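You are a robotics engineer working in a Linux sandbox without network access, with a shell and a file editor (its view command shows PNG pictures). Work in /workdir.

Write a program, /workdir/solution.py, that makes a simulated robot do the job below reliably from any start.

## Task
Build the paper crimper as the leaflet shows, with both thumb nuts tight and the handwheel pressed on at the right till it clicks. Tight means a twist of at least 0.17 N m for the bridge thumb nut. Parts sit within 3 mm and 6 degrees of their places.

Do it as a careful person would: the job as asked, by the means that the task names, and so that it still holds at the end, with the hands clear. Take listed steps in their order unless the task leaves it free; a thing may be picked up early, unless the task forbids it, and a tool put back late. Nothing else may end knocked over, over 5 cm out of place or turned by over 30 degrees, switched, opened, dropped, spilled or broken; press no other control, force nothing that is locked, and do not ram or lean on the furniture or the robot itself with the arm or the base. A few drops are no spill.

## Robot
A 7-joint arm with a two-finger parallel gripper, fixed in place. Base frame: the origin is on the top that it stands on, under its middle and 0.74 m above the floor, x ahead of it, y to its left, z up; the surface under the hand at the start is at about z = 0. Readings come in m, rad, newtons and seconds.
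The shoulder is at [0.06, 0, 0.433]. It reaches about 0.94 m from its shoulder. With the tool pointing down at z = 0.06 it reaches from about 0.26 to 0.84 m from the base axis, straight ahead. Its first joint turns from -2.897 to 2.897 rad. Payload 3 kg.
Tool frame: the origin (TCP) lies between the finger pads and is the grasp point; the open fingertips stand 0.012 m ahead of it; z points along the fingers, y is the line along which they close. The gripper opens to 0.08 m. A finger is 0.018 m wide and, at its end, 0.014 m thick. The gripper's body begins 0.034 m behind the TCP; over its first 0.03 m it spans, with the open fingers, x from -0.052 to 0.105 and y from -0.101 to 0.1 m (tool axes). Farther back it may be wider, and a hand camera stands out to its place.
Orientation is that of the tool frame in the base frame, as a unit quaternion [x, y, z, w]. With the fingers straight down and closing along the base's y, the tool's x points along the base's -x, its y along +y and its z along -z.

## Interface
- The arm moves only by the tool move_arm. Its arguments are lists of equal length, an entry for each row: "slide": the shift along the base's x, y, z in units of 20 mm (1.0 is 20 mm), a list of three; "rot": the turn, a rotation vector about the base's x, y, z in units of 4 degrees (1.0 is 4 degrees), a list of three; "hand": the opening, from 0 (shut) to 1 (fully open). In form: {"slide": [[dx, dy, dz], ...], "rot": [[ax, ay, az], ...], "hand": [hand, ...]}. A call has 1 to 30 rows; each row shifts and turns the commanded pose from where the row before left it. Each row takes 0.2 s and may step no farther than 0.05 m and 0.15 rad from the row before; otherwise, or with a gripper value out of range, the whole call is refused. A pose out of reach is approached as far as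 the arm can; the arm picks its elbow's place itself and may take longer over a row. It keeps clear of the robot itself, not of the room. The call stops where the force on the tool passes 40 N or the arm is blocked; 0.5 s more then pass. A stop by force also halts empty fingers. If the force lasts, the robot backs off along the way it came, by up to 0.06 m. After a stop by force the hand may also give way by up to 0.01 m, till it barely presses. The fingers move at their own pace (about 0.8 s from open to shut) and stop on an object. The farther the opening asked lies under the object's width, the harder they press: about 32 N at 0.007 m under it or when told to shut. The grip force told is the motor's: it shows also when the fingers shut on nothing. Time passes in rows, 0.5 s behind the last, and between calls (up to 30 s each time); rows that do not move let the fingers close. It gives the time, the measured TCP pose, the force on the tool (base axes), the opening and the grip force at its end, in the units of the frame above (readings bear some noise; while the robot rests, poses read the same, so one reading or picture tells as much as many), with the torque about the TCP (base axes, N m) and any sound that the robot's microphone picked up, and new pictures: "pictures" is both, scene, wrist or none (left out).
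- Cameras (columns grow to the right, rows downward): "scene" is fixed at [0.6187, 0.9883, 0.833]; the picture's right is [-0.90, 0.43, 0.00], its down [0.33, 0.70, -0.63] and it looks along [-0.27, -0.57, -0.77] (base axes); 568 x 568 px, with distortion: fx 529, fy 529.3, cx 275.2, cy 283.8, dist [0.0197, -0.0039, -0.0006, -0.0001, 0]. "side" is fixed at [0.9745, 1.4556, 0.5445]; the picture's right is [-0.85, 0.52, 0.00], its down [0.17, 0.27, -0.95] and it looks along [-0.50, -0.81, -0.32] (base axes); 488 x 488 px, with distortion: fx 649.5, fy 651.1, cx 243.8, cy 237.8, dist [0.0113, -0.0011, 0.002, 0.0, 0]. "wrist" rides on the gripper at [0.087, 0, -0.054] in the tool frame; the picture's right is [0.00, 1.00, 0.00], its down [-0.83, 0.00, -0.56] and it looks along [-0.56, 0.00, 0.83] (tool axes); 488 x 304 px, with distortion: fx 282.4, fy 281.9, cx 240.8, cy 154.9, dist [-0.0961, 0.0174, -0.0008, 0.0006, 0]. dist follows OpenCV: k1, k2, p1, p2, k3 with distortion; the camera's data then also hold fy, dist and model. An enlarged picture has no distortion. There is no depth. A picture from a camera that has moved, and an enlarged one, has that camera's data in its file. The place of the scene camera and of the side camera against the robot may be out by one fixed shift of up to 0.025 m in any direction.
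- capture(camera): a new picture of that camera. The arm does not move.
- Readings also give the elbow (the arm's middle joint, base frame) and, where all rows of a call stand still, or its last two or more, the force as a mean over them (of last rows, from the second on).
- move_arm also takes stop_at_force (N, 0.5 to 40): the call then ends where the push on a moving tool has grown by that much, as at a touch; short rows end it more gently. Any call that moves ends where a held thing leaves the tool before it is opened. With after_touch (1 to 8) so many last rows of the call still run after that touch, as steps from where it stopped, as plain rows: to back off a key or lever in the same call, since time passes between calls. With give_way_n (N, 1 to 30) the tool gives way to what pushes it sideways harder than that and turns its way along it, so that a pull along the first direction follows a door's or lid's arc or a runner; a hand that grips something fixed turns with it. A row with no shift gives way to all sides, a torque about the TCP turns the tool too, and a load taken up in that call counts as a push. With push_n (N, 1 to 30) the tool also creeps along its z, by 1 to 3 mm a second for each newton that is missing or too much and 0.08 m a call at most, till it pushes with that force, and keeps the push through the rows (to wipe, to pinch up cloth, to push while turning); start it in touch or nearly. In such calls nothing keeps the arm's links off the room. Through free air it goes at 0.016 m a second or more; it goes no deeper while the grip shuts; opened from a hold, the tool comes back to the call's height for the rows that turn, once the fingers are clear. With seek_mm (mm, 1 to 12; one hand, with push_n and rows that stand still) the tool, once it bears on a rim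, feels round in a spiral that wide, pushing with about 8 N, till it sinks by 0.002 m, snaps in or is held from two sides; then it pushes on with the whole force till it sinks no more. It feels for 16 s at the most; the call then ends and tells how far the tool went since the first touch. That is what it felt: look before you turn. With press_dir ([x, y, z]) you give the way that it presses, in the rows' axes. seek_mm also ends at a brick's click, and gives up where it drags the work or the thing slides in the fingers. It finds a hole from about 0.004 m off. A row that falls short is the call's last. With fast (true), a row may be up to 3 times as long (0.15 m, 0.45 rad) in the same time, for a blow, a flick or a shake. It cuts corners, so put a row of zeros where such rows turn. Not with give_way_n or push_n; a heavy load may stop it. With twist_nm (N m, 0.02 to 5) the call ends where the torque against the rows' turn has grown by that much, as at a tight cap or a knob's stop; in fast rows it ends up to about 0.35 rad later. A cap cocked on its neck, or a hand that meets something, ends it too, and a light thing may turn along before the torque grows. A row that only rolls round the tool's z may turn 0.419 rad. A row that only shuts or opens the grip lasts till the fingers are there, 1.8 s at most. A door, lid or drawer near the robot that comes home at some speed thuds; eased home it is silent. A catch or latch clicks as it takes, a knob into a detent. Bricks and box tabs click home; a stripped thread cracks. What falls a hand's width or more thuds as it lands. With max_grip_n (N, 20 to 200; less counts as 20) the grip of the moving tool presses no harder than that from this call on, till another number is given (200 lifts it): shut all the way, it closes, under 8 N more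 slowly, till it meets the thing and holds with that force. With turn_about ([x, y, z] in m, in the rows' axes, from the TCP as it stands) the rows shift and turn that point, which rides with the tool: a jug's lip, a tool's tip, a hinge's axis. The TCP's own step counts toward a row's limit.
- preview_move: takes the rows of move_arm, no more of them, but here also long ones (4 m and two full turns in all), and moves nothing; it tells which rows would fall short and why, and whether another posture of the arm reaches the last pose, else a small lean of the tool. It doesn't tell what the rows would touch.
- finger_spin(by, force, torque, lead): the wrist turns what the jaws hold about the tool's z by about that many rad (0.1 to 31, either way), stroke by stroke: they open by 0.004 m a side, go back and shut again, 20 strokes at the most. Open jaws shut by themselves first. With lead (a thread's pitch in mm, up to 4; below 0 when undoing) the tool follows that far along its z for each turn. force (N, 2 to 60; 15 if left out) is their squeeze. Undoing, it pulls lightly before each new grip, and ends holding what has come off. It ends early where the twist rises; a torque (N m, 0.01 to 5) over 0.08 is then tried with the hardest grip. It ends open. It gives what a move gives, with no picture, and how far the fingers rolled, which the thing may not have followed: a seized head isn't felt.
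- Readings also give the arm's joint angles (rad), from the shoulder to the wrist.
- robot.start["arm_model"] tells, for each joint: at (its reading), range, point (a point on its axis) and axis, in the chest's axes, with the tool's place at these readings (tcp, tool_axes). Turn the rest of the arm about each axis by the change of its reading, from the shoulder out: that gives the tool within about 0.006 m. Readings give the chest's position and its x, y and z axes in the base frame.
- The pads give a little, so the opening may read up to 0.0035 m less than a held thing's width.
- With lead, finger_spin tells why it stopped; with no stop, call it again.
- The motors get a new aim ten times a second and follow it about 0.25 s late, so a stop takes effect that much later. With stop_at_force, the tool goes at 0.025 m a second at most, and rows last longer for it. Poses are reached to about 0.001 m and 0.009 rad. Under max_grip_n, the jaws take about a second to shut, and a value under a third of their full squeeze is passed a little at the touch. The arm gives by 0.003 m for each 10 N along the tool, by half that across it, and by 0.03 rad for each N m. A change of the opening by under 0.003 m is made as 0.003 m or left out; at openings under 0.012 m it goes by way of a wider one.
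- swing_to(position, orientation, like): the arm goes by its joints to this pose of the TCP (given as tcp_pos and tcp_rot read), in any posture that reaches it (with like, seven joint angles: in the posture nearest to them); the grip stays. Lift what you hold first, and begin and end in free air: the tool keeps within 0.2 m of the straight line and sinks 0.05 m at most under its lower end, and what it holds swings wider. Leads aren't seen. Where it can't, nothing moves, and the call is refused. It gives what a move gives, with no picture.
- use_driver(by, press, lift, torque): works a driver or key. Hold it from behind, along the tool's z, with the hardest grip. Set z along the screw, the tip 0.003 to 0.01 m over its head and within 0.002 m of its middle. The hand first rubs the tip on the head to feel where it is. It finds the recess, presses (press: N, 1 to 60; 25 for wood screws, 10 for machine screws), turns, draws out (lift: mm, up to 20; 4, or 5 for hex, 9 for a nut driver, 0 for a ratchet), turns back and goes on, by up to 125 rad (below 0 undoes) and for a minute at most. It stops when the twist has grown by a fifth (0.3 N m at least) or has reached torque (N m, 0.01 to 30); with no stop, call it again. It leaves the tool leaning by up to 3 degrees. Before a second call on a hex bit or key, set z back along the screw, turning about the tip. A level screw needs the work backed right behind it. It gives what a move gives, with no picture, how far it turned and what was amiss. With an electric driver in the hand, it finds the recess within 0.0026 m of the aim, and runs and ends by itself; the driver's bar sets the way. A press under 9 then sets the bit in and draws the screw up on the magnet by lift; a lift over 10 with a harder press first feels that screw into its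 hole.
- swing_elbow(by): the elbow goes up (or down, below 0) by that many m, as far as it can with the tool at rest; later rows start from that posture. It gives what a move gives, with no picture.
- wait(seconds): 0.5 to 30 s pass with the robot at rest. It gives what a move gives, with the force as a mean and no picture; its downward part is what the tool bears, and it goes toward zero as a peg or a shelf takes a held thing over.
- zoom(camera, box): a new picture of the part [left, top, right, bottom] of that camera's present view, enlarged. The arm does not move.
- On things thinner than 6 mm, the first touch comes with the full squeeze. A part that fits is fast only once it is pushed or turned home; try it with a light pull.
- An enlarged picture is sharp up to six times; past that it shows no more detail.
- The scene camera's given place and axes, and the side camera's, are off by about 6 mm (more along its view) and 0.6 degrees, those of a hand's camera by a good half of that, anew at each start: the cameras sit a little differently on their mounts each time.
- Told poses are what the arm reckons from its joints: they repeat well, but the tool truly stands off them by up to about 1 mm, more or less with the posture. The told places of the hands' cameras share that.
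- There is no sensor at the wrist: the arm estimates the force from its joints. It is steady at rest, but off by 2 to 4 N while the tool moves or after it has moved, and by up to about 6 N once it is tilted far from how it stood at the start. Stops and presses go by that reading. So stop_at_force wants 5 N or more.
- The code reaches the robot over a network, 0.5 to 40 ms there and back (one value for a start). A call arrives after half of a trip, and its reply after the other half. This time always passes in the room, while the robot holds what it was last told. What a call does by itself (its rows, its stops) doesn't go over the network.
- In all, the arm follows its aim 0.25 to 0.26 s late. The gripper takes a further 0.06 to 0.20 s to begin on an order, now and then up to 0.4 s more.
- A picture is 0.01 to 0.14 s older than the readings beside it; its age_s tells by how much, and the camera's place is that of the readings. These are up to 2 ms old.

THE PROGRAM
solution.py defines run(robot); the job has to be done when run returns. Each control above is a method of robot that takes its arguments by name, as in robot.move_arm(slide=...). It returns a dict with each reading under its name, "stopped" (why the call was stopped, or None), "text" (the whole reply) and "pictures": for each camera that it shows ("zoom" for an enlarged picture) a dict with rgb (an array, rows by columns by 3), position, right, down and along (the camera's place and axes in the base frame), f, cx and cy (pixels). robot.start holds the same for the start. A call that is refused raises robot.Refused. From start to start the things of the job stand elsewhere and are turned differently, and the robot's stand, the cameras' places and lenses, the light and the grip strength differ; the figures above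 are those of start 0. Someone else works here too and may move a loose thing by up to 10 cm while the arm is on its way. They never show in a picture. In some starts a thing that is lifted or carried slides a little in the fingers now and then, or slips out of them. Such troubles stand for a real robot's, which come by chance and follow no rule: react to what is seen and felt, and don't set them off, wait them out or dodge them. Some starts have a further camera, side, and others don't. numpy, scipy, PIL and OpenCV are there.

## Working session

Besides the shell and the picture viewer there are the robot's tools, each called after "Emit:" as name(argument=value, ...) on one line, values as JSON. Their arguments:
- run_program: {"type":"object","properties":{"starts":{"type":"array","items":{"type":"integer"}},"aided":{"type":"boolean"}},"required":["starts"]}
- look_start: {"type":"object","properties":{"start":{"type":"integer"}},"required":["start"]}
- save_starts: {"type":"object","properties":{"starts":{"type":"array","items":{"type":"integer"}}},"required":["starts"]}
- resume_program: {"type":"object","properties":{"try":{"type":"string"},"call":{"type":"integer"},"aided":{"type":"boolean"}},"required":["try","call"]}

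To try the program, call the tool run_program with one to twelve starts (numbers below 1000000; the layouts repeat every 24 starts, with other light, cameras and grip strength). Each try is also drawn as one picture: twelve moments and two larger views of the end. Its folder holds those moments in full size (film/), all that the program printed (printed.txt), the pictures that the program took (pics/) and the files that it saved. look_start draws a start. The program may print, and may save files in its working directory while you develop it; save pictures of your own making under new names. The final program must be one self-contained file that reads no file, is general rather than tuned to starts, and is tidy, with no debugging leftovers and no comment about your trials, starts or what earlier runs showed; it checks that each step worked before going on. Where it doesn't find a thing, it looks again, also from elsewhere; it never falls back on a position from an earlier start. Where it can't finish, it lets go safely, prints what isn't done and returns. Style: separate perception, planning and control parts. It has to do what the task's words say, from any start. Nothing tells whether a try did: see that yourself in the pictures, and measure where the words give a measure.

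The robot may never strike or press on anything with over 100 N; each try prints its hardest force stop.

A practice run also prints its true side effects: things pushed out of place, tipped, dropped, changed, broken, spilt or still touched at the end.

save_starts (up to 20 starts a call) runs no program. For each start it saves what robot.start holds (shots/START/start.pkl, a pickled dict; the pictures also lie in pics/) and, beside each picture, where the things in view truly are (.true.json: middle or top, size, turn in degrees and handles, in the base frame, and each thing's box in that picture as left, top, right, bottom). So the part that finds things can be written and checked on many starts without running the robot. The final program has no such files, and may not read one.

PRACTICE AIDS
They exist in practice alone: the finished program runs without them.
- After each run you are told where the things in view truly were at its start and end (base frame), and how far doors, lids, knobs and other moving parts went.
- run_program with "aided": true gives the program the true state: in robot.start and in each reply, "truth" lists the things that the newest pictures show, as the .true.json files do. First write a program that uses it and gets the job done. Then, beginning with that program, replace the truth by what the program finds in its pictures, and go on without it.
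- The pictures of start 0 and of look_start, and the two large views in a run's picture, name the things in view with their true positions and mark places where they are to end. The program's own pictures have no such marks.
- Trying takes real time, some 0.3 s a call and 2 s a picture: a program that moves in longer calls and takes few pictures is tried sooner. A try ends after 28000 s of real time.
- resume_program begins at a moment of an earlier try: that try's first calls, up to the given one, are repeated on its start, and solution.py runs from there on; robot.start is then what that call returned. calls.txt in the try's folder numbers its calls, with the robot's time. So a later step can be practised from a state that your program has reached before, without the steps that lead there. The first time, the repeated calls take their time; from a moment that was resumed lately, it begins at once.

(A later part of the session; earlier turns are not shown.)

```bash
cd /workdir; cat src/f_planning.py
```

```text
# ================================================================================================
# Planning: reach, clearance, grips and routes
# ================================================================================================

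STAND_OFF = 0.06          # from here the hand takes its last look at a part, and closes in
LIFT = 0.025
ARM_ROOM = 0.08           # from the middle of the forearm to anything else
FIRST_TURN = 3.8          # rad by which a nut is turned onto its stud before it is let go


class Kinematics:
    """The arm's joints, from the model that the robot tells."""

    def __init__(self, start):
        model, chest = start["arm_model"], pose(start["chest position"])
        self.readings = np.array(model["at"])
        self.points, self.axes = carry(chest, np.array(model["point"])), unit(np.array(model["axis"]))
        self.tool = chest @ from_axes(model["tcp"], *model["tool_axes"])
        self.low, self.high = (np.array(model["range"]) + (0.07, -0.07)).T
        self.low[3] = 0.51                        # the elbow stays bent,
        self.low[2], self.high[2] = -0.8, 0.8     # and nearly over the line from shoulder to hand

    def forward(self, joints):
        """For each row of joint angles: the tool's pose, and the places and axes of the joints."""
        link = np.tile(np.eye(4), (len(joints), 1, 1))
        points, axes = [], []
        for angles, point, axis in zip((joints - self.readings).T, self.points, self.axes):
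            points.append(link[:, :3, :3] @ point + link[:, :3, 3])
            axes.append(link[:, :3, :3] @ axis)
            link[:, :3, :3] = link[:, :3, :3] @ Rotation.from_rotvec(np.outer(angles, axis)).as_matrix()
            link[:, :3, 3] = points[-1] - link[:, :3, :3] @ point
        return link @ self.tool, np.stack(points, 1), np.stack(axes, 1)

    def skeleton(self, joints):
        """For each posture, points that run along the inside of the elbow and the forearm."""
        _, points, axes = self.forward(joints)
        elbow, wrist = points[:, 3], points[:, 5]
        behind = [start + axis * ((elbow - start) * axis).sum(1, keepdims=True)
                  for start, axis in ((points[:, 1], axes[:, 2]), (wrist, axes[:, 4]))]
        beside = [elbow + side * 0.05 * axes[:, 3] for side in SIDES]
        forearm = np.linspace(behind[1], wrist, 5)
        bulge = forearm[3:] + 0.08 * axes[:, 5]
        return np.stack([behind[0], *beside, *forearm, *bulge], axis=1)

    def outward(self, places):
        """The level vector from the first joint's axis to each place."""
        return (places - self.points[0]) * (1, 1, 0)

    def solve(self, tools, seeds=None, rounds=32):
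        """Joint angles for the tool poses, and how much each strains the arm: inf out of reach."""
        joints = np.zeros((len(tools), 7)) + ([0, 0.5, 0, 1.9, 0, 0.8, 0] if seeds is None else seeds)
        if seeds is None:
            joints[:, 0] = np.radians(heading(self.outward(tools[:, :3, 3]).T))
            roll = joints[:, 0] - np.radians(heading(tools[:, :3, 1].T) - 90)
            lowest = (self.low[6] + self.high[6]) / 2 - np.pi
            joints[:, 6] = (roll - lowest) % (2 * np.pi) + lowest
        joints = np.clip(joints, self.low, self.high)
        scale = np.repeat([1, 0.3], 3)
        for remaining in range(rounds, 0, -1):
            reached, points, axes = self.forward(joints)
            errors = difference(reached, tools) * scale
            rates = np.concatenate([np.cross(axes, reached[:, None, :3, 3] - points), axes], 2) * scale
            relief = -0.2 * joints * (0, 0, 1, 0, 1, 0, 0) * (remaining > 10)
            steps = damped_steps(rates, errors, relief)
            free = ~((joints <= self.low) & (steps < 0) | (joints >= self.high) & (steps > 0))
            steps = damped_steps(rates * free[..., None], errors, relief * free)
            steps /= np.maximum(np.abs(steps).max(1, keepdims=True) / 0.4, 1)
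            joints = np.clip(joints + steps, self.low, self.high)
        slack = np.minimum(joints - self.low, self.high - joints)
        strain = 1.5 * (ramp(slack, 0.4, 0) ** 2).sum(1) + 0.5 * (joints[:, [2, 4]] ** 2).sum(1)
        return joints, np.where(np.linalg.norm(errors, axis=1) < 0.5 * MM, strain, np.inf)


def damped_steps(rates, errors, relief):
    """The joint steps nearest to relief that undo the errors."""
    errors = errors - np.einsum("nji,nj->ni", rates, relief)
    normal = np.swapaxes(rates, 1, 2) @ rates + 1e-4 * np.eye(6)
    return (rates @ np.linalg.solve(normal, errors[..., None]))[..., 0] + relief


@dataclass
class Grips:
    """Ways to hold a thing: tool poses in its own frame. A family shares one orientation."""
    tools: np.ndarray
    widths: np.ndarray
    costs: np.ndarray
    families: np.ndarray

    def __getitem__(self, chosen):
        return Grips(self.tools[chosen], self.widths[chosen], self.costs[chosen], self.families[chosen])

    def __len__(self):
        return len(self.costs)

    @staticmethod
    def only(in_hand, width):
        return Grips(inverse(in_hand)[None], np.array([width]), np.zeros(1), np.zeros(1, int))

    def best_of_families(self, costs):
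        order = np.argsort(costs)
        order = order[np.isfinite(costs[order])]
        return order[np.sort(np.unique(self.families[order], return_index=True)[1])]


@cache
def grips_of(kind):
    """All grips that put enough of the pads on a kind's faces."""
    waist = np.array(kind.waist) * MM
    offsets = grid(spread(20 * MM, 5 * MM), [0], np.arange(0, -28 * MM, -MM))
    steps = spread(0.05, MM)
    parts = []
    for axis, width in kind.widths.items():
        closing = np.eye(3)[axis]
        face = grid(steps, steps) @ [np.cross(closing, UP), UP]
        girth = np.zeros(3) if kind.spindle is None else np.cross(kind.spindle, closing)
        face = waist + face[np.abs(face @ girth) < 1e-6]
        face = face[kind.shape.within(face + closing * (width / 2 - 0.6) * MM).any(1)]
        for side, pitch in itertools.product(SIDES, range(0, 360, 10)):
            base = from_axes(waist, np.cross(UP, side * closing), side * closing, -UP) @ turned(AXIS_Y, pitch)
            touching = True
            for rim in (face + 4 * MM * girth, face - 4 * MM * girth):
                x, _, z = np.moveaxis(carry(inverse(base), rim) - offsets[:, None], 2, 0)
                touching = touching & (np.abs(x) < PAD_HALF) & (z > -8 * MM) & (z < FINGERTIP - MM / 2)
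            tools = np.array([base @ pose(offset) for offset in offsets])
            parts.append((tools, np.full(len(tools), width * MM), touching.sum(1), np.full(len(tools), len(parts))))
    tools, widths, contacts, families = map(np.concatenate, zip(*parts))
    shares = contacts / np.array([contacts[widths == width].max() for width in widths[::len(offsets)]]).repeat(len(offsets))
    offsets = np.tile(offsets, (len(parts), 1))
    costs = 1.5 * (1 - shares + np.abs(offsets[:, 0]) / min(kind.shape.radius, 0.04)) - 15 * offsets[:, 2]
    grips = Grips(tools, widths, costs, families)[shares > 0.25]
    return grips[PALM_BOXES.gap(grips.tools, kind.boxes, 3 * MM) > 2 * MM]


def spins(kind, placing, span):
    """The poses of a round thing that differ by a turn about its axis alone."""
    if kind.spindle is None:
        return [placing]
    return [placing @ turned(kind.spindle, angle) for angle in range(0, span, 15)]


@cache
def landings(kind, tipping):
    """Poses in which a kind may be let go on the mat, each with the pose in which it settles.

    Without tipping it is let go upright; with it, also in other rests and tilted out of them."""
    rests = [twin for up in kind.rests[:None if tipping else 1]
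             for twin in kind.alike(lying(kind, up, 0, MAT_TOP))]
    if tipping and kind.spindle is not None:
        rests += [rest @ turned(kind.spindle, 180) for rest in rests]
    pairs = [(rest, rest) for rest in rests]
    centre = kind.shape.filling.mean(0)
    for rest, axis, degrees in itertools.product(rests * tipping, kind.widths, (-48, -35, -20, -10, 10, 20, 35, 48)):
        turn = rest[:3, axis] * np.radians(degrees)
        shares = np.linspace(0, 1 + 6 / abs(degrees), 9)
        ups = [about_middle(kind, rest, share * turn)[2, :3] for share in shares]
        if abs(turn[2]) < 0.01 and (np.diff([kind.depth(up) + centre @ up for up in ups]) > 0).all():
            release = about_middle(kind, rest, turn)
            release[2, 3] = MAT_TOP + kind.depth(release[2, :3])
            pairs.append((release, rest))
    return pairs


@dataclass
class Pick:
    tool: np.ndarray
    width: float
    in_hand: np.ndarray       # the thing in the tool frame
    cost: float

    @property
    def stand_off(self):
        return self.tool @ pose((0, 0, -STAND_OFF))

    @property
    def lifted(self):
        return shifted(self.tool, UP * LIFT)


@dataclass
class Route:
    rise: list                # tool poses, straight up
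    swings: list              # tool poses and their postures, to go to by the joints
    fall: list                # tool poses, straight down


class Planner:
    def __init__(self, start, world):
        self.kinematics, self.world = Kinematics(start), world
        self.least_height = 0.1       # for crossing the bench; raised once the arm has met something
        self.failures = []            # tool poses at which a pick has failed

    # -- Routes ----------------------------------------------------------------------------------

    def clearance(self, tools, boxes, obstacles, enough):
        """The gap between what the arm carries and the obstacles or the mat, for each pose."""
        return np.minimum(boxes.gap(tools, obstacles, enough), boxes.lowest(tools) - MAT_TOP)

    def elbow_room(self, postures, obstacles):
        """For each posture, how far the inside of the arm is from the obstacles and the mat."""
        points = self.kinematics.skeleton(postures)
        return np.minimum(obstacles.distances(points).min(2), points[..., 2] - MAT_TOP).min(1)

    def ladder(self, tool, joints):
        """Poses and postures that rise from these, away from the near or far end of the reach."""
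        rises = np.arange(15) * 0.03
        outward = self.kinematics.outward(tool[:3, 3])
        radius = np.linalg.norm(outward)
        shifts = np.clip(np.clip(radius, 0.33, 0.68) - radius, -0.4 * rises, 0.8 * rises)
        rungs = np.array([shifted(tool, rise * UP + shift * unit(outward)) for rise, shift in zip(rises, shifts)])
        postures, strain = self.kinematics.solve(rungs, joints, 10)
        count = 1 + np.isfinite(strain[1:]).cumprod().sum()
        return rungs[:count], postures[:count]

    def swings(self, start, end):
        """Postures that divide a straight line of the joints so that no part of it bulges much."""
        for count in range(1, 6):
            postures = np.linspace(start, end, 8 * count + 1)
            places = self.kinematics.forward(postures)[0][:, :3, 3]
            pieces = [places[first:first + 9] for first in range(0, 8 * count, 8)]
            if all(np.linalg.norm(piece - np.linspace(piece[0], piece[-1], 9), axis=1).max() < 0.12
                   and piece[:, 2].min() > piece[[0, -1], 2].min() - 0.03 for piece in pieces):
                break
        return postures[8::8]

    def route(self, joints, goal, boxes):
        """The lowest clear way from this posture to a tool pose, or None."""
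        goal_joints, strain = self.kinematics.solve(goal[None])
        obstacles = self.world.obstacles()
        if not np.isfinite(strain[0]) or self.elbow_room(goal_joints, obstacles)[0] < ARM_ROOM:
            return None
        start = self.kinematics.forward(joints[None])[0][0]
        ladders = self.ladder(start, joints), self.ladder(goal, goal_joints[0])
        at_ends = self.clearance(np.array([start, goal]), boxes, obstacles, 0.03) - 2 * MM
        elbow_room = self.elbow_room(np.array([joints, goal_joints[0]]), obstacles).min() - 0.01
        lowest = max(min(start[2, 3], goal[2, 3]) - 0.01, self.least_height)
        for room, height in itertools.product((0.025, 0.005), np.arange(lowest, 0.5, 0.03)):
            (rise, up), (fall, down) = ([part[:np.searchsorted(ladder[0][:, 2, 3], height) + 1] for part in ladder]
                                        for ladder in ladders)
            across = np.linspace(up[-1], down[-1], int(np.abs(up[-1] - down[-1]).max() / 0.04) + 2)
            postures = np.vstack([across, up, (up[1:] + up[:-1]) / 2, down, (down[1:] + down[:-1]) / 2])
            tools = self.kinematics.forward(postures)[0]
            from_ends = np.linalg.norm(tools[:, None, :3, 3] - [start[:3, 3], goal[:3, 3]], axis=2)
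            needed = np.minimum((at_ends + 6 * room * from_ends).min(1), room)
            needed[:len(across)] = np.maximum(needed[:len(across)], 0.012)
            if ((self.clearance(tools, boxes, obstacles, 0.03) >= needed).all()
                    and self.elbow_room(postures, obstacles).min() > min(elbow_room, ARM_ROOM + room)):
                swings = self.swings(up[-1], down[-1])
                ends = [*self.kinematics.forward(swings)[0][:-1], fall[-1]]
                return Route(list(rise[1:]), list(zip(ends, swings)), list(fall[-2::-1]))
        return None

    def parking(self, joints, eye):
        """Tool poses in which the arm hides little of the mat from a fixed camera, the best first."""
        tools = np.array([turned(UP, bearing) @ pose((radius, 0, height)) @ POINTING_DOWN
                          for bearing in range(-120, 121, 15) for radius in (0.42, 0.55) for height in (0.36, 0.48)])
        postures, strain = self.kinematics.solve(tools)
        hands = (tools[:, None] @ PALM_BOXES.poses)[..., :3, 3]
        bulk = np.concatenate([self.kinematics.skeleton(postures), hands, tools[:, None, :3, 3]], axis=1)
        rays = unit(np.insert(spots_on(self.world.mat, 0.08, 0.04), 2, 0, axis=1) - eye)
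        misses = np.linalg.norm(np.cross((bulk - eye)[:, :, None], rays), axis=-1).min(1)
        costs = strain + 20 * (misses < 0.11).mean(1) + 0.3 * np.abs(postures - joints)[:, :4].max(1)
        roomy = hand_boxes(FULL_OPENING).gap(tools, self.world.obstacles(), 0.1) > 0.06
        return [tools[index] for index in np.argsort(costs) if roomy[index]]

    def viewpoints(self, joints, boxes, mount, thing, distance, pitches=(20, 0, 35)):
        """Tool poses from which the wrist camera sees a thing, the handiest first."""
        tools, costs = [], []
        for yaw, pitch, stretch in itertools.product(range(0, 360, 20), pitches, (1, 1.3, 1.7)):
            tool = turned(UP, yaw) @ POINTING_DOWN @ turned(AXIS_Y, pitch)
            aim = carry(tool @ mount, UP * distance * stretch)
            tools.append(shifted(tool, thing.middle - aim))
            costs.append(0.3 * pitches.index(pitch) + 1.5 * (stretch - 1))
        tools = np.array(tools)
        postures, strain = self.kinematics.solve(tools)
        gaps = self.clearance(tools, boxes, self.world.obstacles(), 0.04)
        costs += strain + 0.3 * np.abs(postures - joints).max(1) + np.where(gaps < 0.025, np.inf, 0)
        filling, blockers = carry(thing.pose, thing.kind.shape.filling), self.world.blockers(thing)
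        for index in np.flatnonzero(np.isfinite(costs)):
            costs[index] += 5 * (1 - unhidden(filling, (tools[index] @ mount)[:3, 3], blockers).mean())
        return [tools[index] for index in np.argsort(costs) if np.isfinite(costs[index])]

    # -- Grips -----------------------------------------------------------------------------------

    def handling(self, placings, grips, obstacles, least, roomy):
        """What it costs to hold a thing at each placing with each grip: inf where it can't be."""
        tools = np.array(placings)[:, None] @ grips.tools
        lean, roll = 1 + tools[..., 2, 2], tools[..., 2, 1] ** 2
        costs = np.where((lean < 0.6) & (roll < 0.52), 3 * lean + 5 * roll, np.inf)
        mat = MAT.boxes.grown(np.array([3, 3, 0]) * MM).placed(self.world.mat)
        for width in np.unique(grips.widths):
            hand = hand_boxes(width + PLAY)
            rows, columns = np.nonzero(np.isfinite(costs) & (grips.widths == width))
            held = tools[rows, columns]
            above = np.minimum(hand.lowest(held), hand.gap(held, mat, 4 * MM))
            gaps = np.full(len(held), -1.0)
            gaps[above > 1.5 * MM] = hand.gap(held[above > 1.5 * MM], obstacles, roomy)
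            costs[rows, columns] += np.where(gaps < least, np.inf, ramp(gaps, roomy, least)
                                             + 0.3 * ramp(above, 3.5 * MM, 1.5 * MM))
        rows, columns = np.nonzero(np.isfinite(costs))
        if len(rows):
            _, leaders, members = np.unique(grips.families[columns] * len(tools) + rows,
                                            return_index=True, return_inverse=True)
            seeds = self.kinematics.solve(tools[rows, columns][leaders])[0]
            cramped = np.where(self.elbow_room(seeds, obstacles) < ARM_ROOM, np.inf, 0)
            strain = self.kinematics.solve(tools[rows, columns], seeds[members], 7)[1]
            costs[rows, columns] += strain + cramped[members]
        return costs

    def passable(self, stations, boxes, obstacles, least):
        """Whether the tool can go straight from each of these poses to the next."""
        tools = np.array([stations[0]] + [tool for start, end in zip(stations, stations[1:])
                                          for tool in between(start, end, 0.01)])
        first, strain = self.kinematics.solve(tools[:1])
        if not np.isfinite(strain[0]) or boxes.gap(tools, obstacles, 0.01).min() < least:
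            return False
        postures, strain = self.kinematics.solve(tools, first[0])
        return np.isfinite(strain).all() and self.elbow_room(postures, obstacles).min() > ARM_ROOM

    def picks(self, thing, grips, onward):
        """Picks of a thing, the best first; onward gives what each grip costs after the pick."""
        placings = spins(thing.kind, straightened(thing.kind, thing.pose), 180)
        obstacles = self.world.obstacles(thing)
        costs = self.handling(placings, grips, obstacles, 1.5 * MM, 8 * MM) + grips.costs
        usable = np.isfinite(costs).any(0)
        if not usable.any():
            return
        grips, costs = grips[usable], costs[:, usable]
        costs = costs + onward(grips)
        tools = np.array(placings)[:, None] @ grips.tools
        for failure in self.failures:
            costs[np.abs((tools - failure) * (1, 1, 1, 15)).max((2, 3)) < 0.45] = np.inf
        options = [(costs[row, column], row, column) for row in range(len(placings))
                   for column in grips.best_of_families(costs[row])]
        for cost, row, column in sorted(options)[:25]:
            pick = Pick(placings[row] @ grips.tools[column], grips.widths[column],
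                        inverse(grips.tools[column]), cost)
            if self.passable([pick.stand_off, pick.tool, pick.lifted], hand_boxes(pick.width + PLAY),
                             obstacles, 0):
                yield pick

    def seat_costs(self, step, grips, least):
        """The ways in which a part can sit in its seat, and what each grip costs for each."""
        kind = step.kind
        seats = [spun for seat in kind.alike(step.seat) for spun in spins(kind, seat, 360)]
        placings = [self.world.frame.pose @ step.stations(seat)[-1] for seat in seats]
        costs = self.handling(placings, grips, self.world.obstacles(), least, 4 * MM)
        costs[:, np.abs(grips.tools[:, next(iter(kind.widths)), 1]) < 0.7] = np.inf
        if kind is NUT:           # it is turned about the tool's own axis
            nuts = inverse(grips.tools)
            costs[:, (np.abs(nuts[:, 2, 2]) < 0.996) | (np.abs(nuts[:, 0, 3]) > 4 * MM)] = np.inf
        if kind is WHEEL:         # with the camera over the bridge, the shaft is hidden from it
            costs += 1.5 * (grips.tools[:, 0, 0] < 0)
        return seats, costs

    def seating(self, step, in_hand, width, joints=None, least=-0.4 * MM):
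        """The best way for a held part to sit in its seat, or None if the grip allows none."""
        seats, costs = self.seat_costs(step, Grips.only(in_hand, width), least)
        frame, costs = self.world.frame.pose, costs[:, 0]
        if joints is not None:
            postures = self.kinematics.solve(frame @ np.array(seats) @ inverse(in_hand))[0]
            wound_up = (self.kinematics.low[6] + self.kinematics.high[6] - FIRST_TURN) / 2
            costs += (3 * np.abs(postures[:, 6] - wound_up) if step.kind is NUT
                      else 0.3 * np.abs(postures - joints).max(1))
        for index in np.argsort(costs)[:min(np.isfinite(costs).sum(), 4)]:
            way = [frame @ station @ inverse(in_hand) for station in step.stations(seats[index])]
            if self.passable(way, hand_boxes(width), self.world.obstacles(), least):
                return seats[index]
        return None

    def direct_picks(self, thing, step):
        """Picks with which the part goes straight into its seat."""
        def onward(grips):
            with self.world.without([thing]):
                return self.seat_costs(step, grips, 0.6 * MM)[1].min(0)

        for pick in self.picks(thing, grips_of(thing.kind), onward):
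            with self.world.without([thing]):
                seat = self.seating(step, pick.in_hand, pick.width, least=0.5 * MM)
            if seat is not None:
                yield pick

    # -- Putting a part down, to grip it anew ------------------------------------------------------

    def resting_places(self, kind, near, apart_from):
        """A few bare places on the mat, well within reach."""
        places = np.column_stack([self.world.bare[:, :2], np.full(len(self.world.bare), 0.02)])
        obstacles = self.world.obstacles(apart_from)
        radii = np.linalg.norm(self.kinematics.outward(places), axis=1)
        tall = Boxes(obstacles.poses, obstacles.halves + (0, 0, 0.04))
        costs = (3 * ramp(self.world.bare[:, 2], kind.shape.radius + 0.025, kind.shape.radius - 0.015)
                 + 3 * ramp(tall.distances(places).min(1), kind.shape.radius + 0.06, kind.shape.radius)
                 + 20 * np.maximum(np.abs(radii - 0.48) - 0.13, 0) + np.linalg.norm(places - near, axis=1))
        chosen = []
        for place in places[np.argsort(costs)]:
            if len(chosen) < 3 and all(np.linalg.norm(place - other) > 0.08 for other in chosen):
                chosen.append(place)
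        return [place * (1, 1, 0) for place in chosen]

    def rest_costs(self, thing, grips, tipping, height=0):
        """Landings of a part on the mat (see landings), and what each grip costs for each."""
        kind, pairs, extras = thing.kind, [], []
        places = self.resting_places(kind, thing.middle, thing)[:2 if tipping else 3]
        for rank, place in enumerate(places):
            for yaw, (release, rest) in itertools.product(range(0, 360, 45 if tipping else 30),
                                                          landings(kind, tipping)):
                pairs.append(pose(place) @ turned(UP, yaw) @ np.array([release, rest]))
                extras.append(0.4 * rank + kind.tilt(rest) / 20 + apart(release, rest)[1] / 20)
        if not pairs:
            raise Setback("no bare place is seen on the mat")
        pairs, obstacles = np.array(pairs), self.world.obstacles(thing)
        extras += np.where(kind.boxes.gap(pairs[:, 0], obstacles, 0.01) < 8 * MM, np.inf, 0)
        costs = self.handling(shifted(pairs[:, 0], UP * height), grips, obstacles, 4 * MM, 0.02)
        return pairs, costs + extras[:, None]

    def restings(self, thing, in_hand, width, tipping, height=0):
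        """The best few landings of a held part."""
        pairs, costs = self.rest_costs(thing, Grips.only(in_hand, width), tipping, height)
        return pairs[np.argsort(costs[:, 0])[:min(np.isfinite(costs).sum(), 8)]]

    def useful_restings(self, thing, in_hand, width, tipping):
        """Landings after which a held part is more upright or can be gripped for its seat."""
        kind = thing.kind
        for release, rest in self.restings(thing, in_hand, width, tipping):
            with self.world.without([thing]):
                useful = (kind.tilt(rest) < kind.tilt(thing.pose) - 25
                          or any(self.direct_picks(Thing(kind, rest), self.world.steps_left(kind)[0])))
            if useful:
                yield release, rest

    def ways_to_put_down(self, thing, in_hand, width):
        """Useful landings of a held part, then others, then those that leave it a little drop."""
        for tipping in (False, True):
            yield from self.useful_restings(thing, in_hand, width, tipping)
        for height in (0, 5 * MM, 20 * MM):
            yield from map(tuple, self.restings(thing, in_hand, width, True, height))

    def staging_picks(self, thing):
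        """Picks with which the part can be put down in a better place, or a better way up."""
        def onward(grips):
            costs = np.full(len(grips), np.inf)
            firsts = grips.best_of_families(grips.costs)
            costs[firsts] = self.rest_costs(thing, grips[firsts], tipping)[1].min(0)
            return costs

        for tipping in (False, True):
            for pick in itertools.islice(self.picks(thing, grips_of(thing.kind), onward), 6):
                if any(self.useful_restings(thing, pick.in_hand, pick.width, tipping)):
                    yield pick

    def useful_picks(self, thing, step):
        yield from itertools.islice(self.direct_picks(thing, step), 8)
        yield from self.staging_picks(thing)

    def hindrance(self, thing, step):
        """The loose neighbour that has to go before a thing can be gripped, or None."""
        near = self.world.neighbours(thing, 0.2)
        for gone in [[other] for other in near] + [near] * (len(near) > 1):
            with self.world.without(gone):
                if any(self.useful_picks(thing, step)):
                    return gone[0]
        return None
```

```bash
cd /workdir; cat src/h_scout.py
```

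```text
# ================================================================================================
# Looking: perception that moves the arm
# ================================================================================================

SURE = 0.5                # the quality or support from which a close fit is believed


class Scout:
    """Brings the cameras to bear, and keeps what is known of the bench up to date."""

    def __init__(self, robot, pilot):
        self.pilot, self.arm, self.world, self.planner = pilot, pilot.arm, pilot.world, pilot.planner
        self.eyes = Eyes(robot, self.arm.tool)

    def blockers(self, apart_from=None):
        tool, held = self.arm.tool, self.pilot.held
        blockers = self.world.blockers(apart_from)
        blockers += [(FINGER_BODY, tool @ finger) for finger in finger_poses(self.arm.opening)]
        if held not in (None, apart_from):
            blockers.append((held.kind.shape, tool @ held.pose))
        return blockers

    def close_up(self, points, margin):
        return self.eyes.close_up(self.arm.tool, points, margin)

    def park(self):
        """Takes the arm out of the scene camera's way, and clear of the work."""
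        eye = self.eyes.lenses["scene"]["position"]
        self.pilot.travel(*self.planner.parking(self.arm.joints, np.array(eye)))

    def viewpoints(self, thing, distance):
        return self.planner.viewpoints(self.arm.joints, self.pilot.boxes(), self.eyes.mount, thing, distance)

    def circle(self, thing, distance, count):
        """Shows a thing to the wrist camera from up to count sides, with a pause at each."""
        visited = []
        for tool in self.viewpoints(thing, distance)[:50]:
            fresh = len(visited) < count and all(apart(tool, other)[1] > 50 for other in visited)
            if fresh and self.pilot.try_travel(tool):
                visited.append(tool)
                yield tool

    # -- The cameras and the frame -----------------------------------------------------------------

    def prepare(self):
        """Finds the bench, the frame and the parts, and learns how the cameras really sit."""
        world = self.world
        if world.mat is not None:
            self.park()
        first = self.eyes.whole("scene")
        world.read_bench(first)
        self.spot_frame(first, 0.03)
        first_seen = world.frame.pose
        if not any(world.read_frame(self.eyes.whole("wrist"), spots_around(world.frame.middle, 0.13, FRAME), 3 * MM)
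                   for _ in self.circle(world.frame, 0.32, 3)):
            raise Setback("the frame isn't found")
        self.calibrate_wrist()
        self.park()
        whole, sharp = self.calibrate_scene(first_seen)
        world.read_bench(whole)
        world.read_all_parts(sharp)
        world.read_bare_places(sharp)

    def spot_frame(self, view, doubt):
        if not self.world.read_frame(view, spots_on(self.world.mat, 0.12, search_step(FRAME)), doubt):
            raise Setback("the frame isn't seen")

    def confirm_frame(self):
        """Asks the scene camera whether the frame has been moved, and if so where to."""
        known = self.world.frame
        self.park()
        self.spot_frame(self.eyes.whole("scene"), 3 * MM)
        distance, angle = apart(known.pose, self.world.frame.pose)
        if distance < 6 * MM and angle < 4:
            self.world.frame = known

    def measure_frame(self):
        """Looks where the frame stands exactly, and tells whether that could be made out."""
        frame = self.world.frame
        view = self.close_up(frame.corners, 0)
        prior = stiffness((3, 3, 0.4), (0.15, 0.15, 1.5))
        found = refit_frame(view, frame.kind, frame.pose, prior, self.blockers(frame), 3 * MM + frame.doubt)
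        seen = found.support > 0.45 and found.seen > 0.15
        if seen:
            frame.pose, frame.doubt = found.pose, 0.0
        return seen

    def calibrate_wrist(self):
        """Learns how the wrist camera really sits, from looks at the frame from several sides."""
        frame = self.world.frame
        choices = self.viewpoints(frame, 0.23)[:45]
        chosen = choices[:1]
        while 0 < len(chosen) < 6:
            chosen.append(max(choices, key=lambda tool: min(apart(tool, other)[1] for other in chosen)))
        rolls = self.planner.kinematics.solve(np.array(chosen))[0][:, 6]
        order = np.argsort(rolls * np.sign(rolls.mean() - self.arm.joints[6]))
        shots = [(self.close_up(frame.corners, 0.01), self.blockers(frame))
                 for index in order if self.pilot.try_travel(chosen[index])]
        correction, frame.pose = calibrate_on_frame(shots, frame.pose)
        self.eyes.corrections["wrist"] = self.eyes.corrections["wrist"] @ correction
        frame.doubt = 0.0

    def scene_views(self):
        """The scene camera's picture, as it comes and sharpened over the mat."""
        whole = self.eyes.whole("scene")
        spots = np.insert(spots_on(self.world.mat, 0.06, 0.02), 2, 0.02, axis=1)
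        return whole, self.eyes.mosaic("scene", whole, spots)

    def calibrate_scene(self, first_seen):
        """Learns how the scene camera really sits, from the frame and the mat. Gives its views."""
        whole, sharp = self.scene_views()
        free = stiffness((50, 50, 50), (2, 2, 2))
        frame, mat = catch_frame(sharp, first_seen, []), find_mat(whole)
        if frame.quality < 0.4 or mat is None:
            raise Setback("the frame isn't where it was")
        sightings = [(sharp, 0, frame), (whole, 1, fit([whole], MAT, mat, free, slack=0.02))]
        things = [(self.world.frame.pose, stiffness((0.5, 0.5, 0.5), (0.1, 0.1, 0.3))),
                  (mat, stiffness((100, 100, 0.3), (0.05, 0.05, 5)))]
        correction, _ = calibrate(sightings, things, stiffness((20, 20, 20), (0.7, 0.7, 0.7)), (1e-4, 1e-4))
        self.eyes.corrections["scene"] = self.eyes.corrections["scene"] @ correction
        sharp.camera = whole.camera = whole.camera @ correction
        return whole, sharp

    # -- The parts -------------------------------------------------------------------------------

    def survey(self):
        self.park()
        sharp = self.scene_views()[1]
        self.world.read_all_parts(sharp)
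        self.world.read_bare_places(sharp)

    def look_further(self, kind):
        """Looks for parts of a kind in ever more thorough ways, with a pause after each."""
        world, lost_at = self.world, self.world.stray
        if lost_at is None:
            yield
            lost_at = world.frame.middle if world.stray is None else world.stray
        self.survey()
        yield
        world.ruled_out.clear()
        places = carry(world.mat, grid(spread(0.44, 0.22), spread(0.18, 0.18), [0]))
        places = [world.frame.pose[:3, 3], *places]
        for place in sorted(places, key=lambda place: np.linalg.norm((place - lost_at)[:2])):
            on_frame = np.linalg.norm((place - world.frame.middle)[:2]) < 0.03
            target = world.frame if on_frame else Thing(kind, pose(place + 0.02 * UP))
            for _ in self.circle(target, 0.3, 3 if on_frame else 1):
                view = self.eyes.whole("wrist")
                world.read_parts(view, kind, spots_around(place, 0.2, kind))
                if on_frame:
                    world.read_parts(view, kind, spots_around(place, 0.1, kind), MAT_TOP + FRAME_FLOOR)
                yield

    def locate(self, kind):
        """Finds a part of this kind. Gives it, and a close view of it."""
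        for _ in self.look_further(kind):
            for thing in self.world.leads(kind):
                view = self.inspect(thing)
                if view is not None:
                    return thing, view
        raise Setback(f"no {kind.name} is found")

    def inspect(self, thing):
        """Looks closely at a loose part. Gives the view, or None if the part isn't there."""
        kind, floors = thing.kind, self.world.floors(thing)
        for _ in self.circle(thing, max(0.17, 2.8 * kind.shape.radius), 2):
            view, blockers = self.close_up(thing.corners, 0.03), self.blockers(thing)
            spots, guesses = spots_around(thing.middle, 0.022, kind), [thing.pose]
            for up in kind.rests:
                guesses += [found.pose for found in search(view, kind, spots, blockers, rests=[up])
                            if not any(kind.matches(found.pose, guess) for guess in guesses)]
            found = max((refit_loose([view], kind, guess, floors, blockers) for guess in guesses),
                        key=lambda found: found.quality + 0.08 * (kind.tilt(found.pose) < 25))
            if found.quality > SURE and found.seen > 0.5:
                thing.pose, thing.doubt = found.pose, 0.0
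                return view
        self.world.rule_out(thing)
        return None

    def review(self, thing, view):
        """Looks at an inspected part once more from where the hand is, and refines its pose."""
        kind, blockers = thing.kind, self.blockers(thing)
        second = self.close_up(thing.corners, 0.012)
        found = refit_loose([view, second], kind, thing.pose, self.world.floors(thing), blockers)
        if agreement([second], kind, found.pose, blockers)[0] < 0.4:
            raise Setback(f"the {kind.name} isn't where it was")
        thing.pose = found.pose

    def measure_held(self):
        """Looks how the part sits in the jaws. Tells whether what shows of it could be made out."""
        held, tool = self.pilot.held, self.arm.tool
        view, blockers = self.close_up(carry(tool, held.corners), 8 * MM), self.blockers(held)
        if agreement([view], held.kind, tool @ held.pose, blockers)[3] < 0.35:
            return True
        found = refit_held(view, held.kind, tool, held.pose, blockers)
        if found.quality > 0.35:
            held.pose = inverse(tool) @ found.pose
        return found.quality > 0.35

    def seat_gap(self, step):
        """Looks how far a step's part is from its seat: inf unless it is as good as set in.

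        A part that sticks farther up counts as a loose one from then on."""
        world = self.world
        part = Thing(step.kind, world.frame.pose @ step.seat)
        allowed = (2.5 + step.short * (step.kind is NUT)) * MM
        stuck = []
        for _ in itertools.chain([None], self.circle(part, 0.17, 3)):
            view = self.close_up(part.corners, 0.015)
            found = refit_seated(view, step, world.frame.pose, self.blockers())
            if found.quality > SURE and found.seen > 0.25:
                distance, angle = step.kind.mismatch(found.pose, part.pose)
                if distance < allowed and angle < 5:
                    return distance
                stuck.append(Thing(step.kind, found.pose, 2.0))
        world.loose += [thing for thing in stuck[-1:] if not any(map(thing.overlaps, world.loose))]
        return np.inf
```

```bash
cd /workdir; cat src/i_job.py; cat dev/tail.py; ls dev tmp
```

```text
# ================================================================================================
# The job
# ================================================================================================

ATTEMPTS = 12
NUT_TWIST = 0.3           # N m: well over what is asked for, as the arm feels a twist roughly
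NUT_PROOFS = (0.3, 0.25, 0.2)     # a weak grip slips on the nut before it reaches the first
WHEEL_PUSH = 34           # N at the most


class Builder:
    """Does the leaflet's steps, looking before and after each move that matters."""

    def __init__(self, robot):
        self.arm, self.world = Arm(robot), World()
        self.planner = Planner(robot.start, self.world)
        self.pilot = Pilot(self.arm, self.world, self.planner)
        self.scout = Scout(robot, self.pilot)
        self.offered = False      # whether the present step's part may be in its seat

    # -- Taking parts up and putting them down -----------------------------------------------------

    def approach(self, thing, view, plan):
        """Goes to the stand-off of one of the picks that plan gives, and gives that pick or None."""
        kind = thing.kind
        for _ in range(3):
            pick = next((pick for pick in plan(thing) if self.pilot.try_travel(pick.stand_off)
                         and self.arm.can_reach(pick.tool, pick.lifted)), None)
            if pick is None:
                return None
            self.scout.review(thing, view)
            placing = kind.nearest(straightened(kind, thing.pose), pick.tool @ pick.in_hand)
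            refined = replace(pick, tool=placing @ inverse(pick.in_hand))
            distance, angle = apart(pick.tool, refined.tool)
            if distance < 2 * MM and angle < 3:
                return refined
        raise Setback(f"the {kind.name} can't be made out well enough")

    def take(self, thing, pick):
        """From the stand-off: closes in, grips and lifts."""
        arm, kind = self.arm, thing.kind
        arm.grip(pick.width + PLAY)
        arrived = (arm.glide(pick.tool @ pose((0, 0, -0.035)), stop_at_force=15)
                   and arm.glide(pick.tool, step=5 * MM, stop_at_force=9))
        if arrived:
            arm.settle(pick.tool)
            arm.grip(0)
        if not arrived or not -4.5 * MM < arm.opening - pick.width < 1.5 * MM:
            self.planner.failures.append(pick.tool)
            self.world.stray = thing.middle
            arm.grip(min(max(arm.opening, pick.width) + PLAY, FULL_OPENING))
            arm.glide(pick.stand_off)
            raise Setback(f"the jaws didn't get round the {kind.name}")
        self.world.loose.remove(thing)
        self.pilot.held, self.pilot.width = Thing(kind, pick.in_hand), pick.width
        self.pilot.check(arm.glide(pick.lifted, step=6 * MM))

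    def let_go(self):
        self.arm.grip(self.pilot.width + PLAY)
        self.pilot.held = None

    def put_down(self):
        """Sets the held part on a bare place of the mat, if it can so that it is gripped better."""
        arm, held, width = self.arm, self.pilot.held, self.pilot.width
        self.scout.measure_held()
        here = Thing(held.kind, arm.tool @ held.pose)
        for release, rest in self.planner.ways_to_put_down(here, held.pose, width):
            tool = release @ inverse(held.pose)
            if self.pilot.try_travel(shifted(tool, UP * 0.03)):
                break
        else:
            self.pilot.rise()
            raise Setback(f"there is no place for the {held.kind.name}")
        self.scout.measure_held()
        placing = tool @ held.pose
        height = placing[2, 3] - held.kind.depth(placing[2, :3]) - MAT_TOP
        arm.glide(shifted(tool, -UP * (height + 0.7 * MM)), step=2 * MM, stop_at_force=7)
        self.pilot.check()
        self.let_go()
        self.offered = False
        self.world.loose.append(Thing(held.kind, rest, 2.0, 3 * MM))
        self.pilot.retreat()

    def clear_away(self, thing):
        """Moves a part that is in the way, unless a close look is needed first or it can't be."""
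        was_doubtful, view = thing.doubt, self.scout.inspect(thing)
        if view is None or was_doubtful:
            return True
        pick = self.approach(thing, view, self.planner.staging_picks)
        if pick is not None:
            self.take(thing, pick)
            self.put_down()
        return pick is not None

    def fetch(self, step):
        """Gets the step's part into the jaws, with a grip that lets it go into its seat."""
        planner = self.planner
        for _ in range(6):
            thing, view = self.scout.locate(step.kind)
            pick = self.approach(thing, view, lambda part: planner.useful_picks(part, step))
            if pick is not None:
                self.take(thing, pick)
                if planner.seating(step, pick.in_hand, pick.width, least=0.5 * MM) is not None:
                    return
                self.put_down()
            elif (other := planner.hindrance(thing, step)) is None or not self.clear_away(other):
                break
        thing.quality /= 2
        planner.failures.clear()
        raise Setback(f"the {step.kind.name} can't be gripped")

    # -- Setting parts in ------------------------------------------------------------------------

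    def aim(self, station):
        """The tool pose that puts the held part at this pose in the frame."""
        return self.world.frame.pose @ station @ inverse(self.pilot.held.pose)

    def stations(self, step, in_hand):
        """The way into its seat of a part that is held so."""
        seat = self.planner.seating(step, in_hand, self.pilot.width, self.arm.joints)
        if seat is None:
            raise Setback(f"the {step.kind.name} needs another grip")
        return step.stations(seat)

    def check_grip(self, step):
        """Looks at the held part, and makes sure that the grip still does for its seat."""
        held, before = self.pilot.held, self.pilot.held.pose
        if not self.scout.measure_held():
            raise Setback(f"the {held.kind.name} can't be made out in the jaws")
        distance, angle = apart(before, held.pose)
        if distance > 1.5 * MM or angle > 2:
            self.stations(step, held.pose)

    def line_up(self, step, station):
        """Brings the held part to a pose in the frame, by sight."""
        for _ in range(4):
            self.check_grip(step)
            self.scout.measure_frame()
            distance, angle = apart(self.aim(station), self.arm.tool)
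            self.pilot.check(self.arm.settle(self.aim(station)))
            if distance < 1.5 * MM and angle < 1.5:
                return
        raise Setback(f"the {step.kind.name} doesn't keep still in the jaws")

    def bring(self, step):
        """Takes the held part to the first halt on its way. Gives the stations of that way."""
        for last_try in (False, True):
            stations = self.stations(step, self.pilot.held.pose)
            self.pilot.travel(self.aim(stations[0]))
            if self.scout.measure_frame() or last_try:
                return stations
            self.scout.confirm_frame()

    def set_in(self, step):
        """Brings the held part over the frame and feels it into its place."""
        arm = self.arm
        *halts, end = self.bring(step)
        self.check_grip(step)
        way_out = [self.aim(halt) for halt in halts[::-1]]
        try:
            self.offered = True
            self.pilot.check(arm.glide(*way_out[::-1], stop_at_force=20))
            for _ in range(2):
                self.line_up(step, halts[-1])
                if self.enter(step, end):
                    return
                self.pilot.check(arm.glide(self.aim(halts[-1]), step=4 * MM))
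            raise Setback(f"the {step.kind.name} jams")
        except Setback:
            arm.glide(*[tool for tool in way_out if tool[2, 3] > arm.tool[2, 3] - 5 * MM], stop_at_force=30)
            raise

    def enter(self, step, end):
        """Slides the held part along the last of its way. Tells whether it got there."""
        arm, goal = self.arm, self.aim(end)
        inward = -self.world.frame.pose[:3, :3] @ step.outward
        leeway = 5 * MM if step.kind is WHEEL else 1.8 * MM
        arm.heard = ""
        arm.glide(goal, step=1.6 * MM, stop_at_force=8 if step.kind is NUT else 14)
        self.pilot.check()
        if difference(arm.tool, goal)[:3] @ inward > leeway:
            arm.seek(inward)
            self.pilot.check()
        there = difference(arm.tool, goal)[:3] @ inward < leeway and apart(arm.tool, goal)[0] < 9 * MM
        return there and (step.kind is not WHEEL or self.press_on(inward))

    def press_on(self, inward):
        """Presses the held wheel a little harder each time. Tells whether it clicked."""
        arm = self.arm
        start, pushed = arm.tool[:3, 3], 0.0
        while "snap" not in arm.heard and pushed < 0.026 and -arm.force @ inward < WHEEL_PUSH:
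            pushed += 1.4 * MM
            if not arm.push(inward * 1.4 * MM):
                break
        else:
            arm.push(inward * ((arm.tool[:3, 3] - start) @ inward - pushed))
        return "snap" in arm.heard

    def start_thread(self, step):
        """Gives the held nut its first turn, about its stud."""
        stud = self.world.frame.pose @ step.seat
        turns = [pose(-UP * THREAD_PITCH * angle / (2 * np.pi), -UP * angle)
                 for angle in np.linspace(0, FIRST_TURN, 28)[1:]]
        self.arm.follow([stud @ turn @ inverse(stud) @ self.arm.tool for turn in turns],
                        twist_nm=1.5 * NUT_TWIST)

    def withdraw(self, step):
        """Lets go, and takes the hand back along the step's way."""
        self.let_go()
        way = (step.way[::-1] - step.outward * step.short) @ self.world.frame.pose[:3, :3].T * MM
        self.pilot.check(self.arm.glide(*[shifted(self.arm.tool, shift) for shift in way]))

    def install(self, step):
        """Sets the held part in and lets it go. Where that fails, puts it down to grip it anew."""
        try:
            self.set_in(step)
        except Setback:
            if self.pilot.held is not None:
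                self.put_down()
            raise
        if step.kind is NUT:
            self.start_thread(step)
        self.withdraw(step)

    # -- Tightening a nut --------------------------------------------------------------------------

    def turn_down(self, angle):
        """Turns a nut by this angle at the most. Tells whether it then withstands a twist."""
        for _ in range(3):
            if self.arm.spin(angle / 3, NUT_TWIST):
                break
        return any(self.arm.spin(1.0, twist) for twist in NUT_PROOFS)

    def tighten(self, step, gap):
        """Screws down a nut that stands this far above its seat, and proves its twist."""
        arm = self.arm
        deep_grip = pose((0, 0, FINGERTIP + 2.3 * MM)) @ POINTING_DOWN
        self.pilot.width = NUT.widths[1] * MM
        self.let_go()
        nut = shifted(self.stations(step, deep_grip)[-1], UP * (gap - step.short * MM))
        grip = self.world.frame.pose @ nut @ inverse(deep_grip)
        self.pilot.travel(shifted(grip, UP * 0.035))
        try:
            self.pilot.check(arm.glide(grip, step=5 * MM, stop_at_force=9) and arm.settle(grip))
            proven = self.turn_down(2 * np.pi * (gap + 1.2 * MM) / THREAD_PITCH)
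        finally:
            self.withdraw(step)
        if not proven or self.scout.seat_gap(step) > 2 * MM:
            raise Setback("the thumb nut isn't tight")

    # -- The whole -------------------------------------------------------------------------------

    def do(self, step):
        """One attempt at a step, from whatever the attempt before it has left."""
        if self.pilot.held is not None:
            self.put_down()
        gap = self.scout.seat_gap(step) if self.offered else np.inf
        if gap == np.inf:
            self.offered = False
            self.fetch(step)
            self.install(step)
            gap = self.scout.seat_gap(step)
        if gap == np.inf:
            self.offered, self.world.stray = False, self.world.frame.middle
            raise Setback(f"the {step.kind.name} isn't in its seat")
        if step.kind is NUT:
            self.tighten(step, gap)
        if step.kind is WHEEL and "snap" not in self.arm.heard:
            raise Setback("the handwheel hasn't clicked")
        self.offered = False
        self.world.note_step_done()

    def build(self):
        persist(self.scout.prepare)
        for step in STEPS:
            persist(self.do, step)

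    def finish(self):
        """Leaves the hand empty and clear of the work."""
        if self.pilot.held is not None:
            self.put_down()
        if self.world.mat is not None:
            self.scout.park()


def persist(action, *arguments):
    """Tries an action again after any setback, and gives up after the last attempt."""
    for _ in range(ATTEMPTS):
        try:
            return action(*arguments)
        except Exception as setback:
            print(f"Setback: {setback}.")
    raise Setback("too many setbacks")


def run(robot):
    builder = Builder(robot)
    with suppress(Setback):
        builder.build()
    with suppress(Setback):
        persist(builder.finish)
    left = [step.kind.name for step in STEPS[builder.world.done:]]
    print(f"Not done: {', '.join(left)}." if left else "The paper crimper is built.")


# ---------------- DEV ONLY ----------------
import pickle, time, sys, os, traceback
KN = {k.name: k for k in PART_KINDS + [FRAME, MAT]}
class _Pick(pickle.Pickler):
    def persistent_id(s, o):
        if isinstance(o, Kind): return ('k', o.name) if KN[o.name] is o else ('a', next(n for n in range(12) if assembly(n) is o))
        if isinstance(o, Step): return ('s', STEPS.index(o))
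        if isinstance(o, Spy): return ('r', 0)
        if isinstance(o, type) and o.__name__ in globals() and globals()[o.__name__] is o: return ('c', o.__name__)
        if isinstance(o, Body):
            for n, k in KN.items():
                if k.shape is o: return ('b', n)
            for n, v in globals().items():
                if v is o: return ('c', n)
            return ('as', next(n for n in range(12) if assembly(n).shape is o))
    def reducer_override(s, o):
        if isinstance(o, View): return View, (o.rgb, o.camera, o.focal, o.centre, o.mat_colour)
        return NotImplemented
class _Unpick(pickle.Unpickler):
    def persistent_load(s, p):
        return {'k': lambda n: KN[n], 's': lambda i: STEPS[i], 'r': lambda _: SPY[0], 'c': lambda n: globals()[n], 'b': lambda n: KN[n].shape, 'a': assembly, 'as': lambda n: assembly(n).shape}[p[0]](p[1])
def dump(o, f):
    with open(f, 'wb') as h: _Pick(h).dump(o)
def undump(f):
    with open(f, 'rb') as h: return _Unpick(h).load()
SPY = [None]; SW = []; FITS = []
class Spy:
    def __init__(s, r): s.r = r; s.start = r.start; s.Refused = r.Refused; s.n = 0; s.log = []; s.truth = r.start.get('truth'); s.t = 0; s.q = np.array(r.start['joint angles'])
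    def __getattr__(s, name):
        def call(**kw):
            s.n += 1
            try: o = getattr(s.r, name)(**kw)
            except s.Refused as e:
                print(f'  #{s.n} REFUSED {name} {e}'); s.log.append((name, kw, str(e))); raise
            s.log.append((name, kw, {k: v for k, v in o.items() if k != 'pictures'}))
            if o.get('truth'): s.truth = o['truth']
            if name == 'swing_to': SW.append((round(o['time_s'] - s.t, 1), round(np.abs(np.array(o['joint angles']) - s.q).max(), 2), round(np.abs(np.array(o['joint angles']) - kw['like']).max(), 2)))
            s.t = o.get('time_s', s.t); s.q = np.array(o.get('joint angles', s.q))
            extra = [l for l in o['text'].split('\n') if not any(l.strip().startswith(k) for k in ('time_s', 'tcp_', 'ft_', 'gripper_w', 'grasp_f', 'joint', 'elbow', 'chest', 'mean force', 'every row', 'hardest', 'stops so far', 'joints allow', 'stopped'))]
            if name not in ('zoom', 'capture') and (extra or o['stopped']):
                print(f"  #{s.n} {name} {({k: v for k, v in kw.items() if k not in ('slide', 'rot', 'hand', 'pictures', 'position', 'like', 'orientation')})} z{o.get('tcp_pos', [0]*3)[2]} f{o.get('ft_force')} w{o.get('gripper_width')} {('tz%s q7 %s' % (o['ft_torque'][2], o['joint angles'][6])) if 'twist_nm' in kw else ''} {str(o['stopped']).replace('stopped in ', '')[:42]} {' '.join(extra)[:300]}")
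            return o
        return call
def _wrap_fit(name):
    f = globals()[name]
    def g(*a, **k):
        t0 = time.time(); r = f(*a, **k)
        views = a[0] if isinstance(a[0], list) else [a[0]]
        kind = a[1].kind if name == 'refit_seated' else a[1]
        ref = a[2] @ a[1].seat if name == 'refit_seated' else a[2] @ a[3] if name == 'refit_held' else a[2]
        axes = a[2] if name in ('refit_held', 'refit_seated') else np.eye(4)
        d = difference(ref, r.pose); d[:3] = carry(r.pose, kind.shape.middle) - carry(ref, kind.shape.middle)
        d = np.r_[d[:3] @ axes[:3, :3] * 1e3, np.degrees(d[3:] @ axes[:3, :3])]
        print(f"  #{SPY[0].n} [{len(FITS)}] {name[6:]} {kind.name.split()[-1]} q{r.quality:.2f} (s{r.support:.2f} c{r.colour:.2f} v{r.seen:.2f}) d{' '.join(f'{x:.1f}' for x in d)}" + (f" at {np.round(carry(r.pose, kind.shape.middle) * 1e3, 1)}" if name == 'refit_loose' else ''))
        blockers = [x for x in a if isinstance(x, list) and x and isinstance(x[0], tuple)]
        FITS.append((name, views, kind, r.pose, blockers[0] if blockers else [], a))
        return r
    globals()[name] = g
def calib_report(b):
    sc = [1e3] * 3 + [57.3] * 3
    print('  calib wrist', np.round(difference(np.eye(4), b.eyes.corrections['wrist']) * sc, 2), 'scene', np.round(difference(np.eye(4), b.eyes.corrections['scene']) * sc, 1), 'frame', np.round(b.world.frame.middle * 1e3, 1), round(heading(b.world.frame.pose[:3, 0]), 1))
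for _n in ('refit_frame', 'refit_loose', 'refit_held', 'refit_seated'): _wrap_fit(_n)
def _wrap_method(name, show=lambda *a: ''):
    cls = Builder if hasattr(Builder, name) else Scout
    f = getattr(cls, name)
    def g(self, *a, **k):
        print(f"#{SPY[0].n} t{SPY[0].t:.0f} {name} {show(self, *a)}")
        if name == 'do' and a[0] is STEPS[0]: calib_report(self.scout)
        if name in ('do', 'tighten', 'enter'): dump((self, name, a), f'state_{SPY[0].n}.pkl')
        try: return f(self, *a, **k)
        except Setback: raise
        except Exception:
            if name in ('do', 'prepare', 'finish'): print(' ' + traceback.format_exc().replace('\n', '\n '))
            raise
    setattr(cls, name, g)
def desc(T): return f"p{np.degrees(np.arcsin(T[2,0])):.0f} r{np.degrees(np.arcsin(T[2,1])):.0f}"
_wrap_method('do', lambda s, st: f'===== {STEPS.index(st)} {st.kind.name}')
_wrap_method('take', lambda s, th, p, *r: f"{th.kind.name} {desc(p.tool)} w{p.width*1e3:.0f} {np.round(carry(p.in_hand, np.array(th.kind.waist) * MM)[::2] * 1e3)} c{p.cost:.1f}")
for _n in ('put_down', 'survey', 'confirm_frame', 'tighten', 'enter', 'prepare', 'finish'): _wrap_method(_n)
_run = run
def run(robot):
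    SPY[0] = Spy(robot); t0 = time.time(); out = sys.stdout; sys.stdout = open('dev.txt', 'w', buffering=1)
    try: DEV(SPY[0])
    except BaseException as e: print(' ' + traceback.format_exc().replace('\n', '\n ')); print('EXC', repr(e))
    print('calls', SPY[0].n, 'sim', SPY[0].t, 'cpu', round(time.process_time()), 'wall', round(time.time() - t0))
    sys.stdout.close(); sys.stdout = out
    print(''.join(l[:150] for l in open('dev.txt') if l[0] not in ' #')[-900:])
    pickle.dump(SW, open('sw.pkl', 'wb')); dump(FITS, 'fits.pkl'); pickle.dump(SPY[0].log, open('log.pkl', 'wb'))
def DEV(robot): _run(robot)
def resumed(robot, path):
    b, name, a = undump(path); b.arm.read(robot.start); print('resumed', name); return b, name, a
dev:
base.py
e1.py
e2.py
e3.py
e4.py
e5.py
e6.py
fit0.py
kin.py
r1.py
r2.py
tail.py
x1.py
x_nut.py

tmp:
_all.py
a.png
b.png
c.png
c1.py
col.py
d1.py
d2.py
dv.py
e1.py
ed.py
ex.py
ff.py
ff2.py
ff3.py
fp.py
frame.pkl
frame2.pkl
k.py
l1.py
ld.py
lf.py
lf2.py
lg.py
m12.py
mont.py
mos.py
n1.py
n2.py
room.py
s0.png
s1.png
t.py
t1.py
t2.py
t3.py
t4.py
t5.py
t6.py
t6a.txt
t6b.txt
t7.py
t8.py
t9.py
up.py
w0.pkl
w1.pkl
w10.pkl
w11.pkl
w2.pkl
w3.pkl
w4.pkl
w5.pkl
w6.pkl
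w7.pkl
w8.pkl
w9.pkl
```

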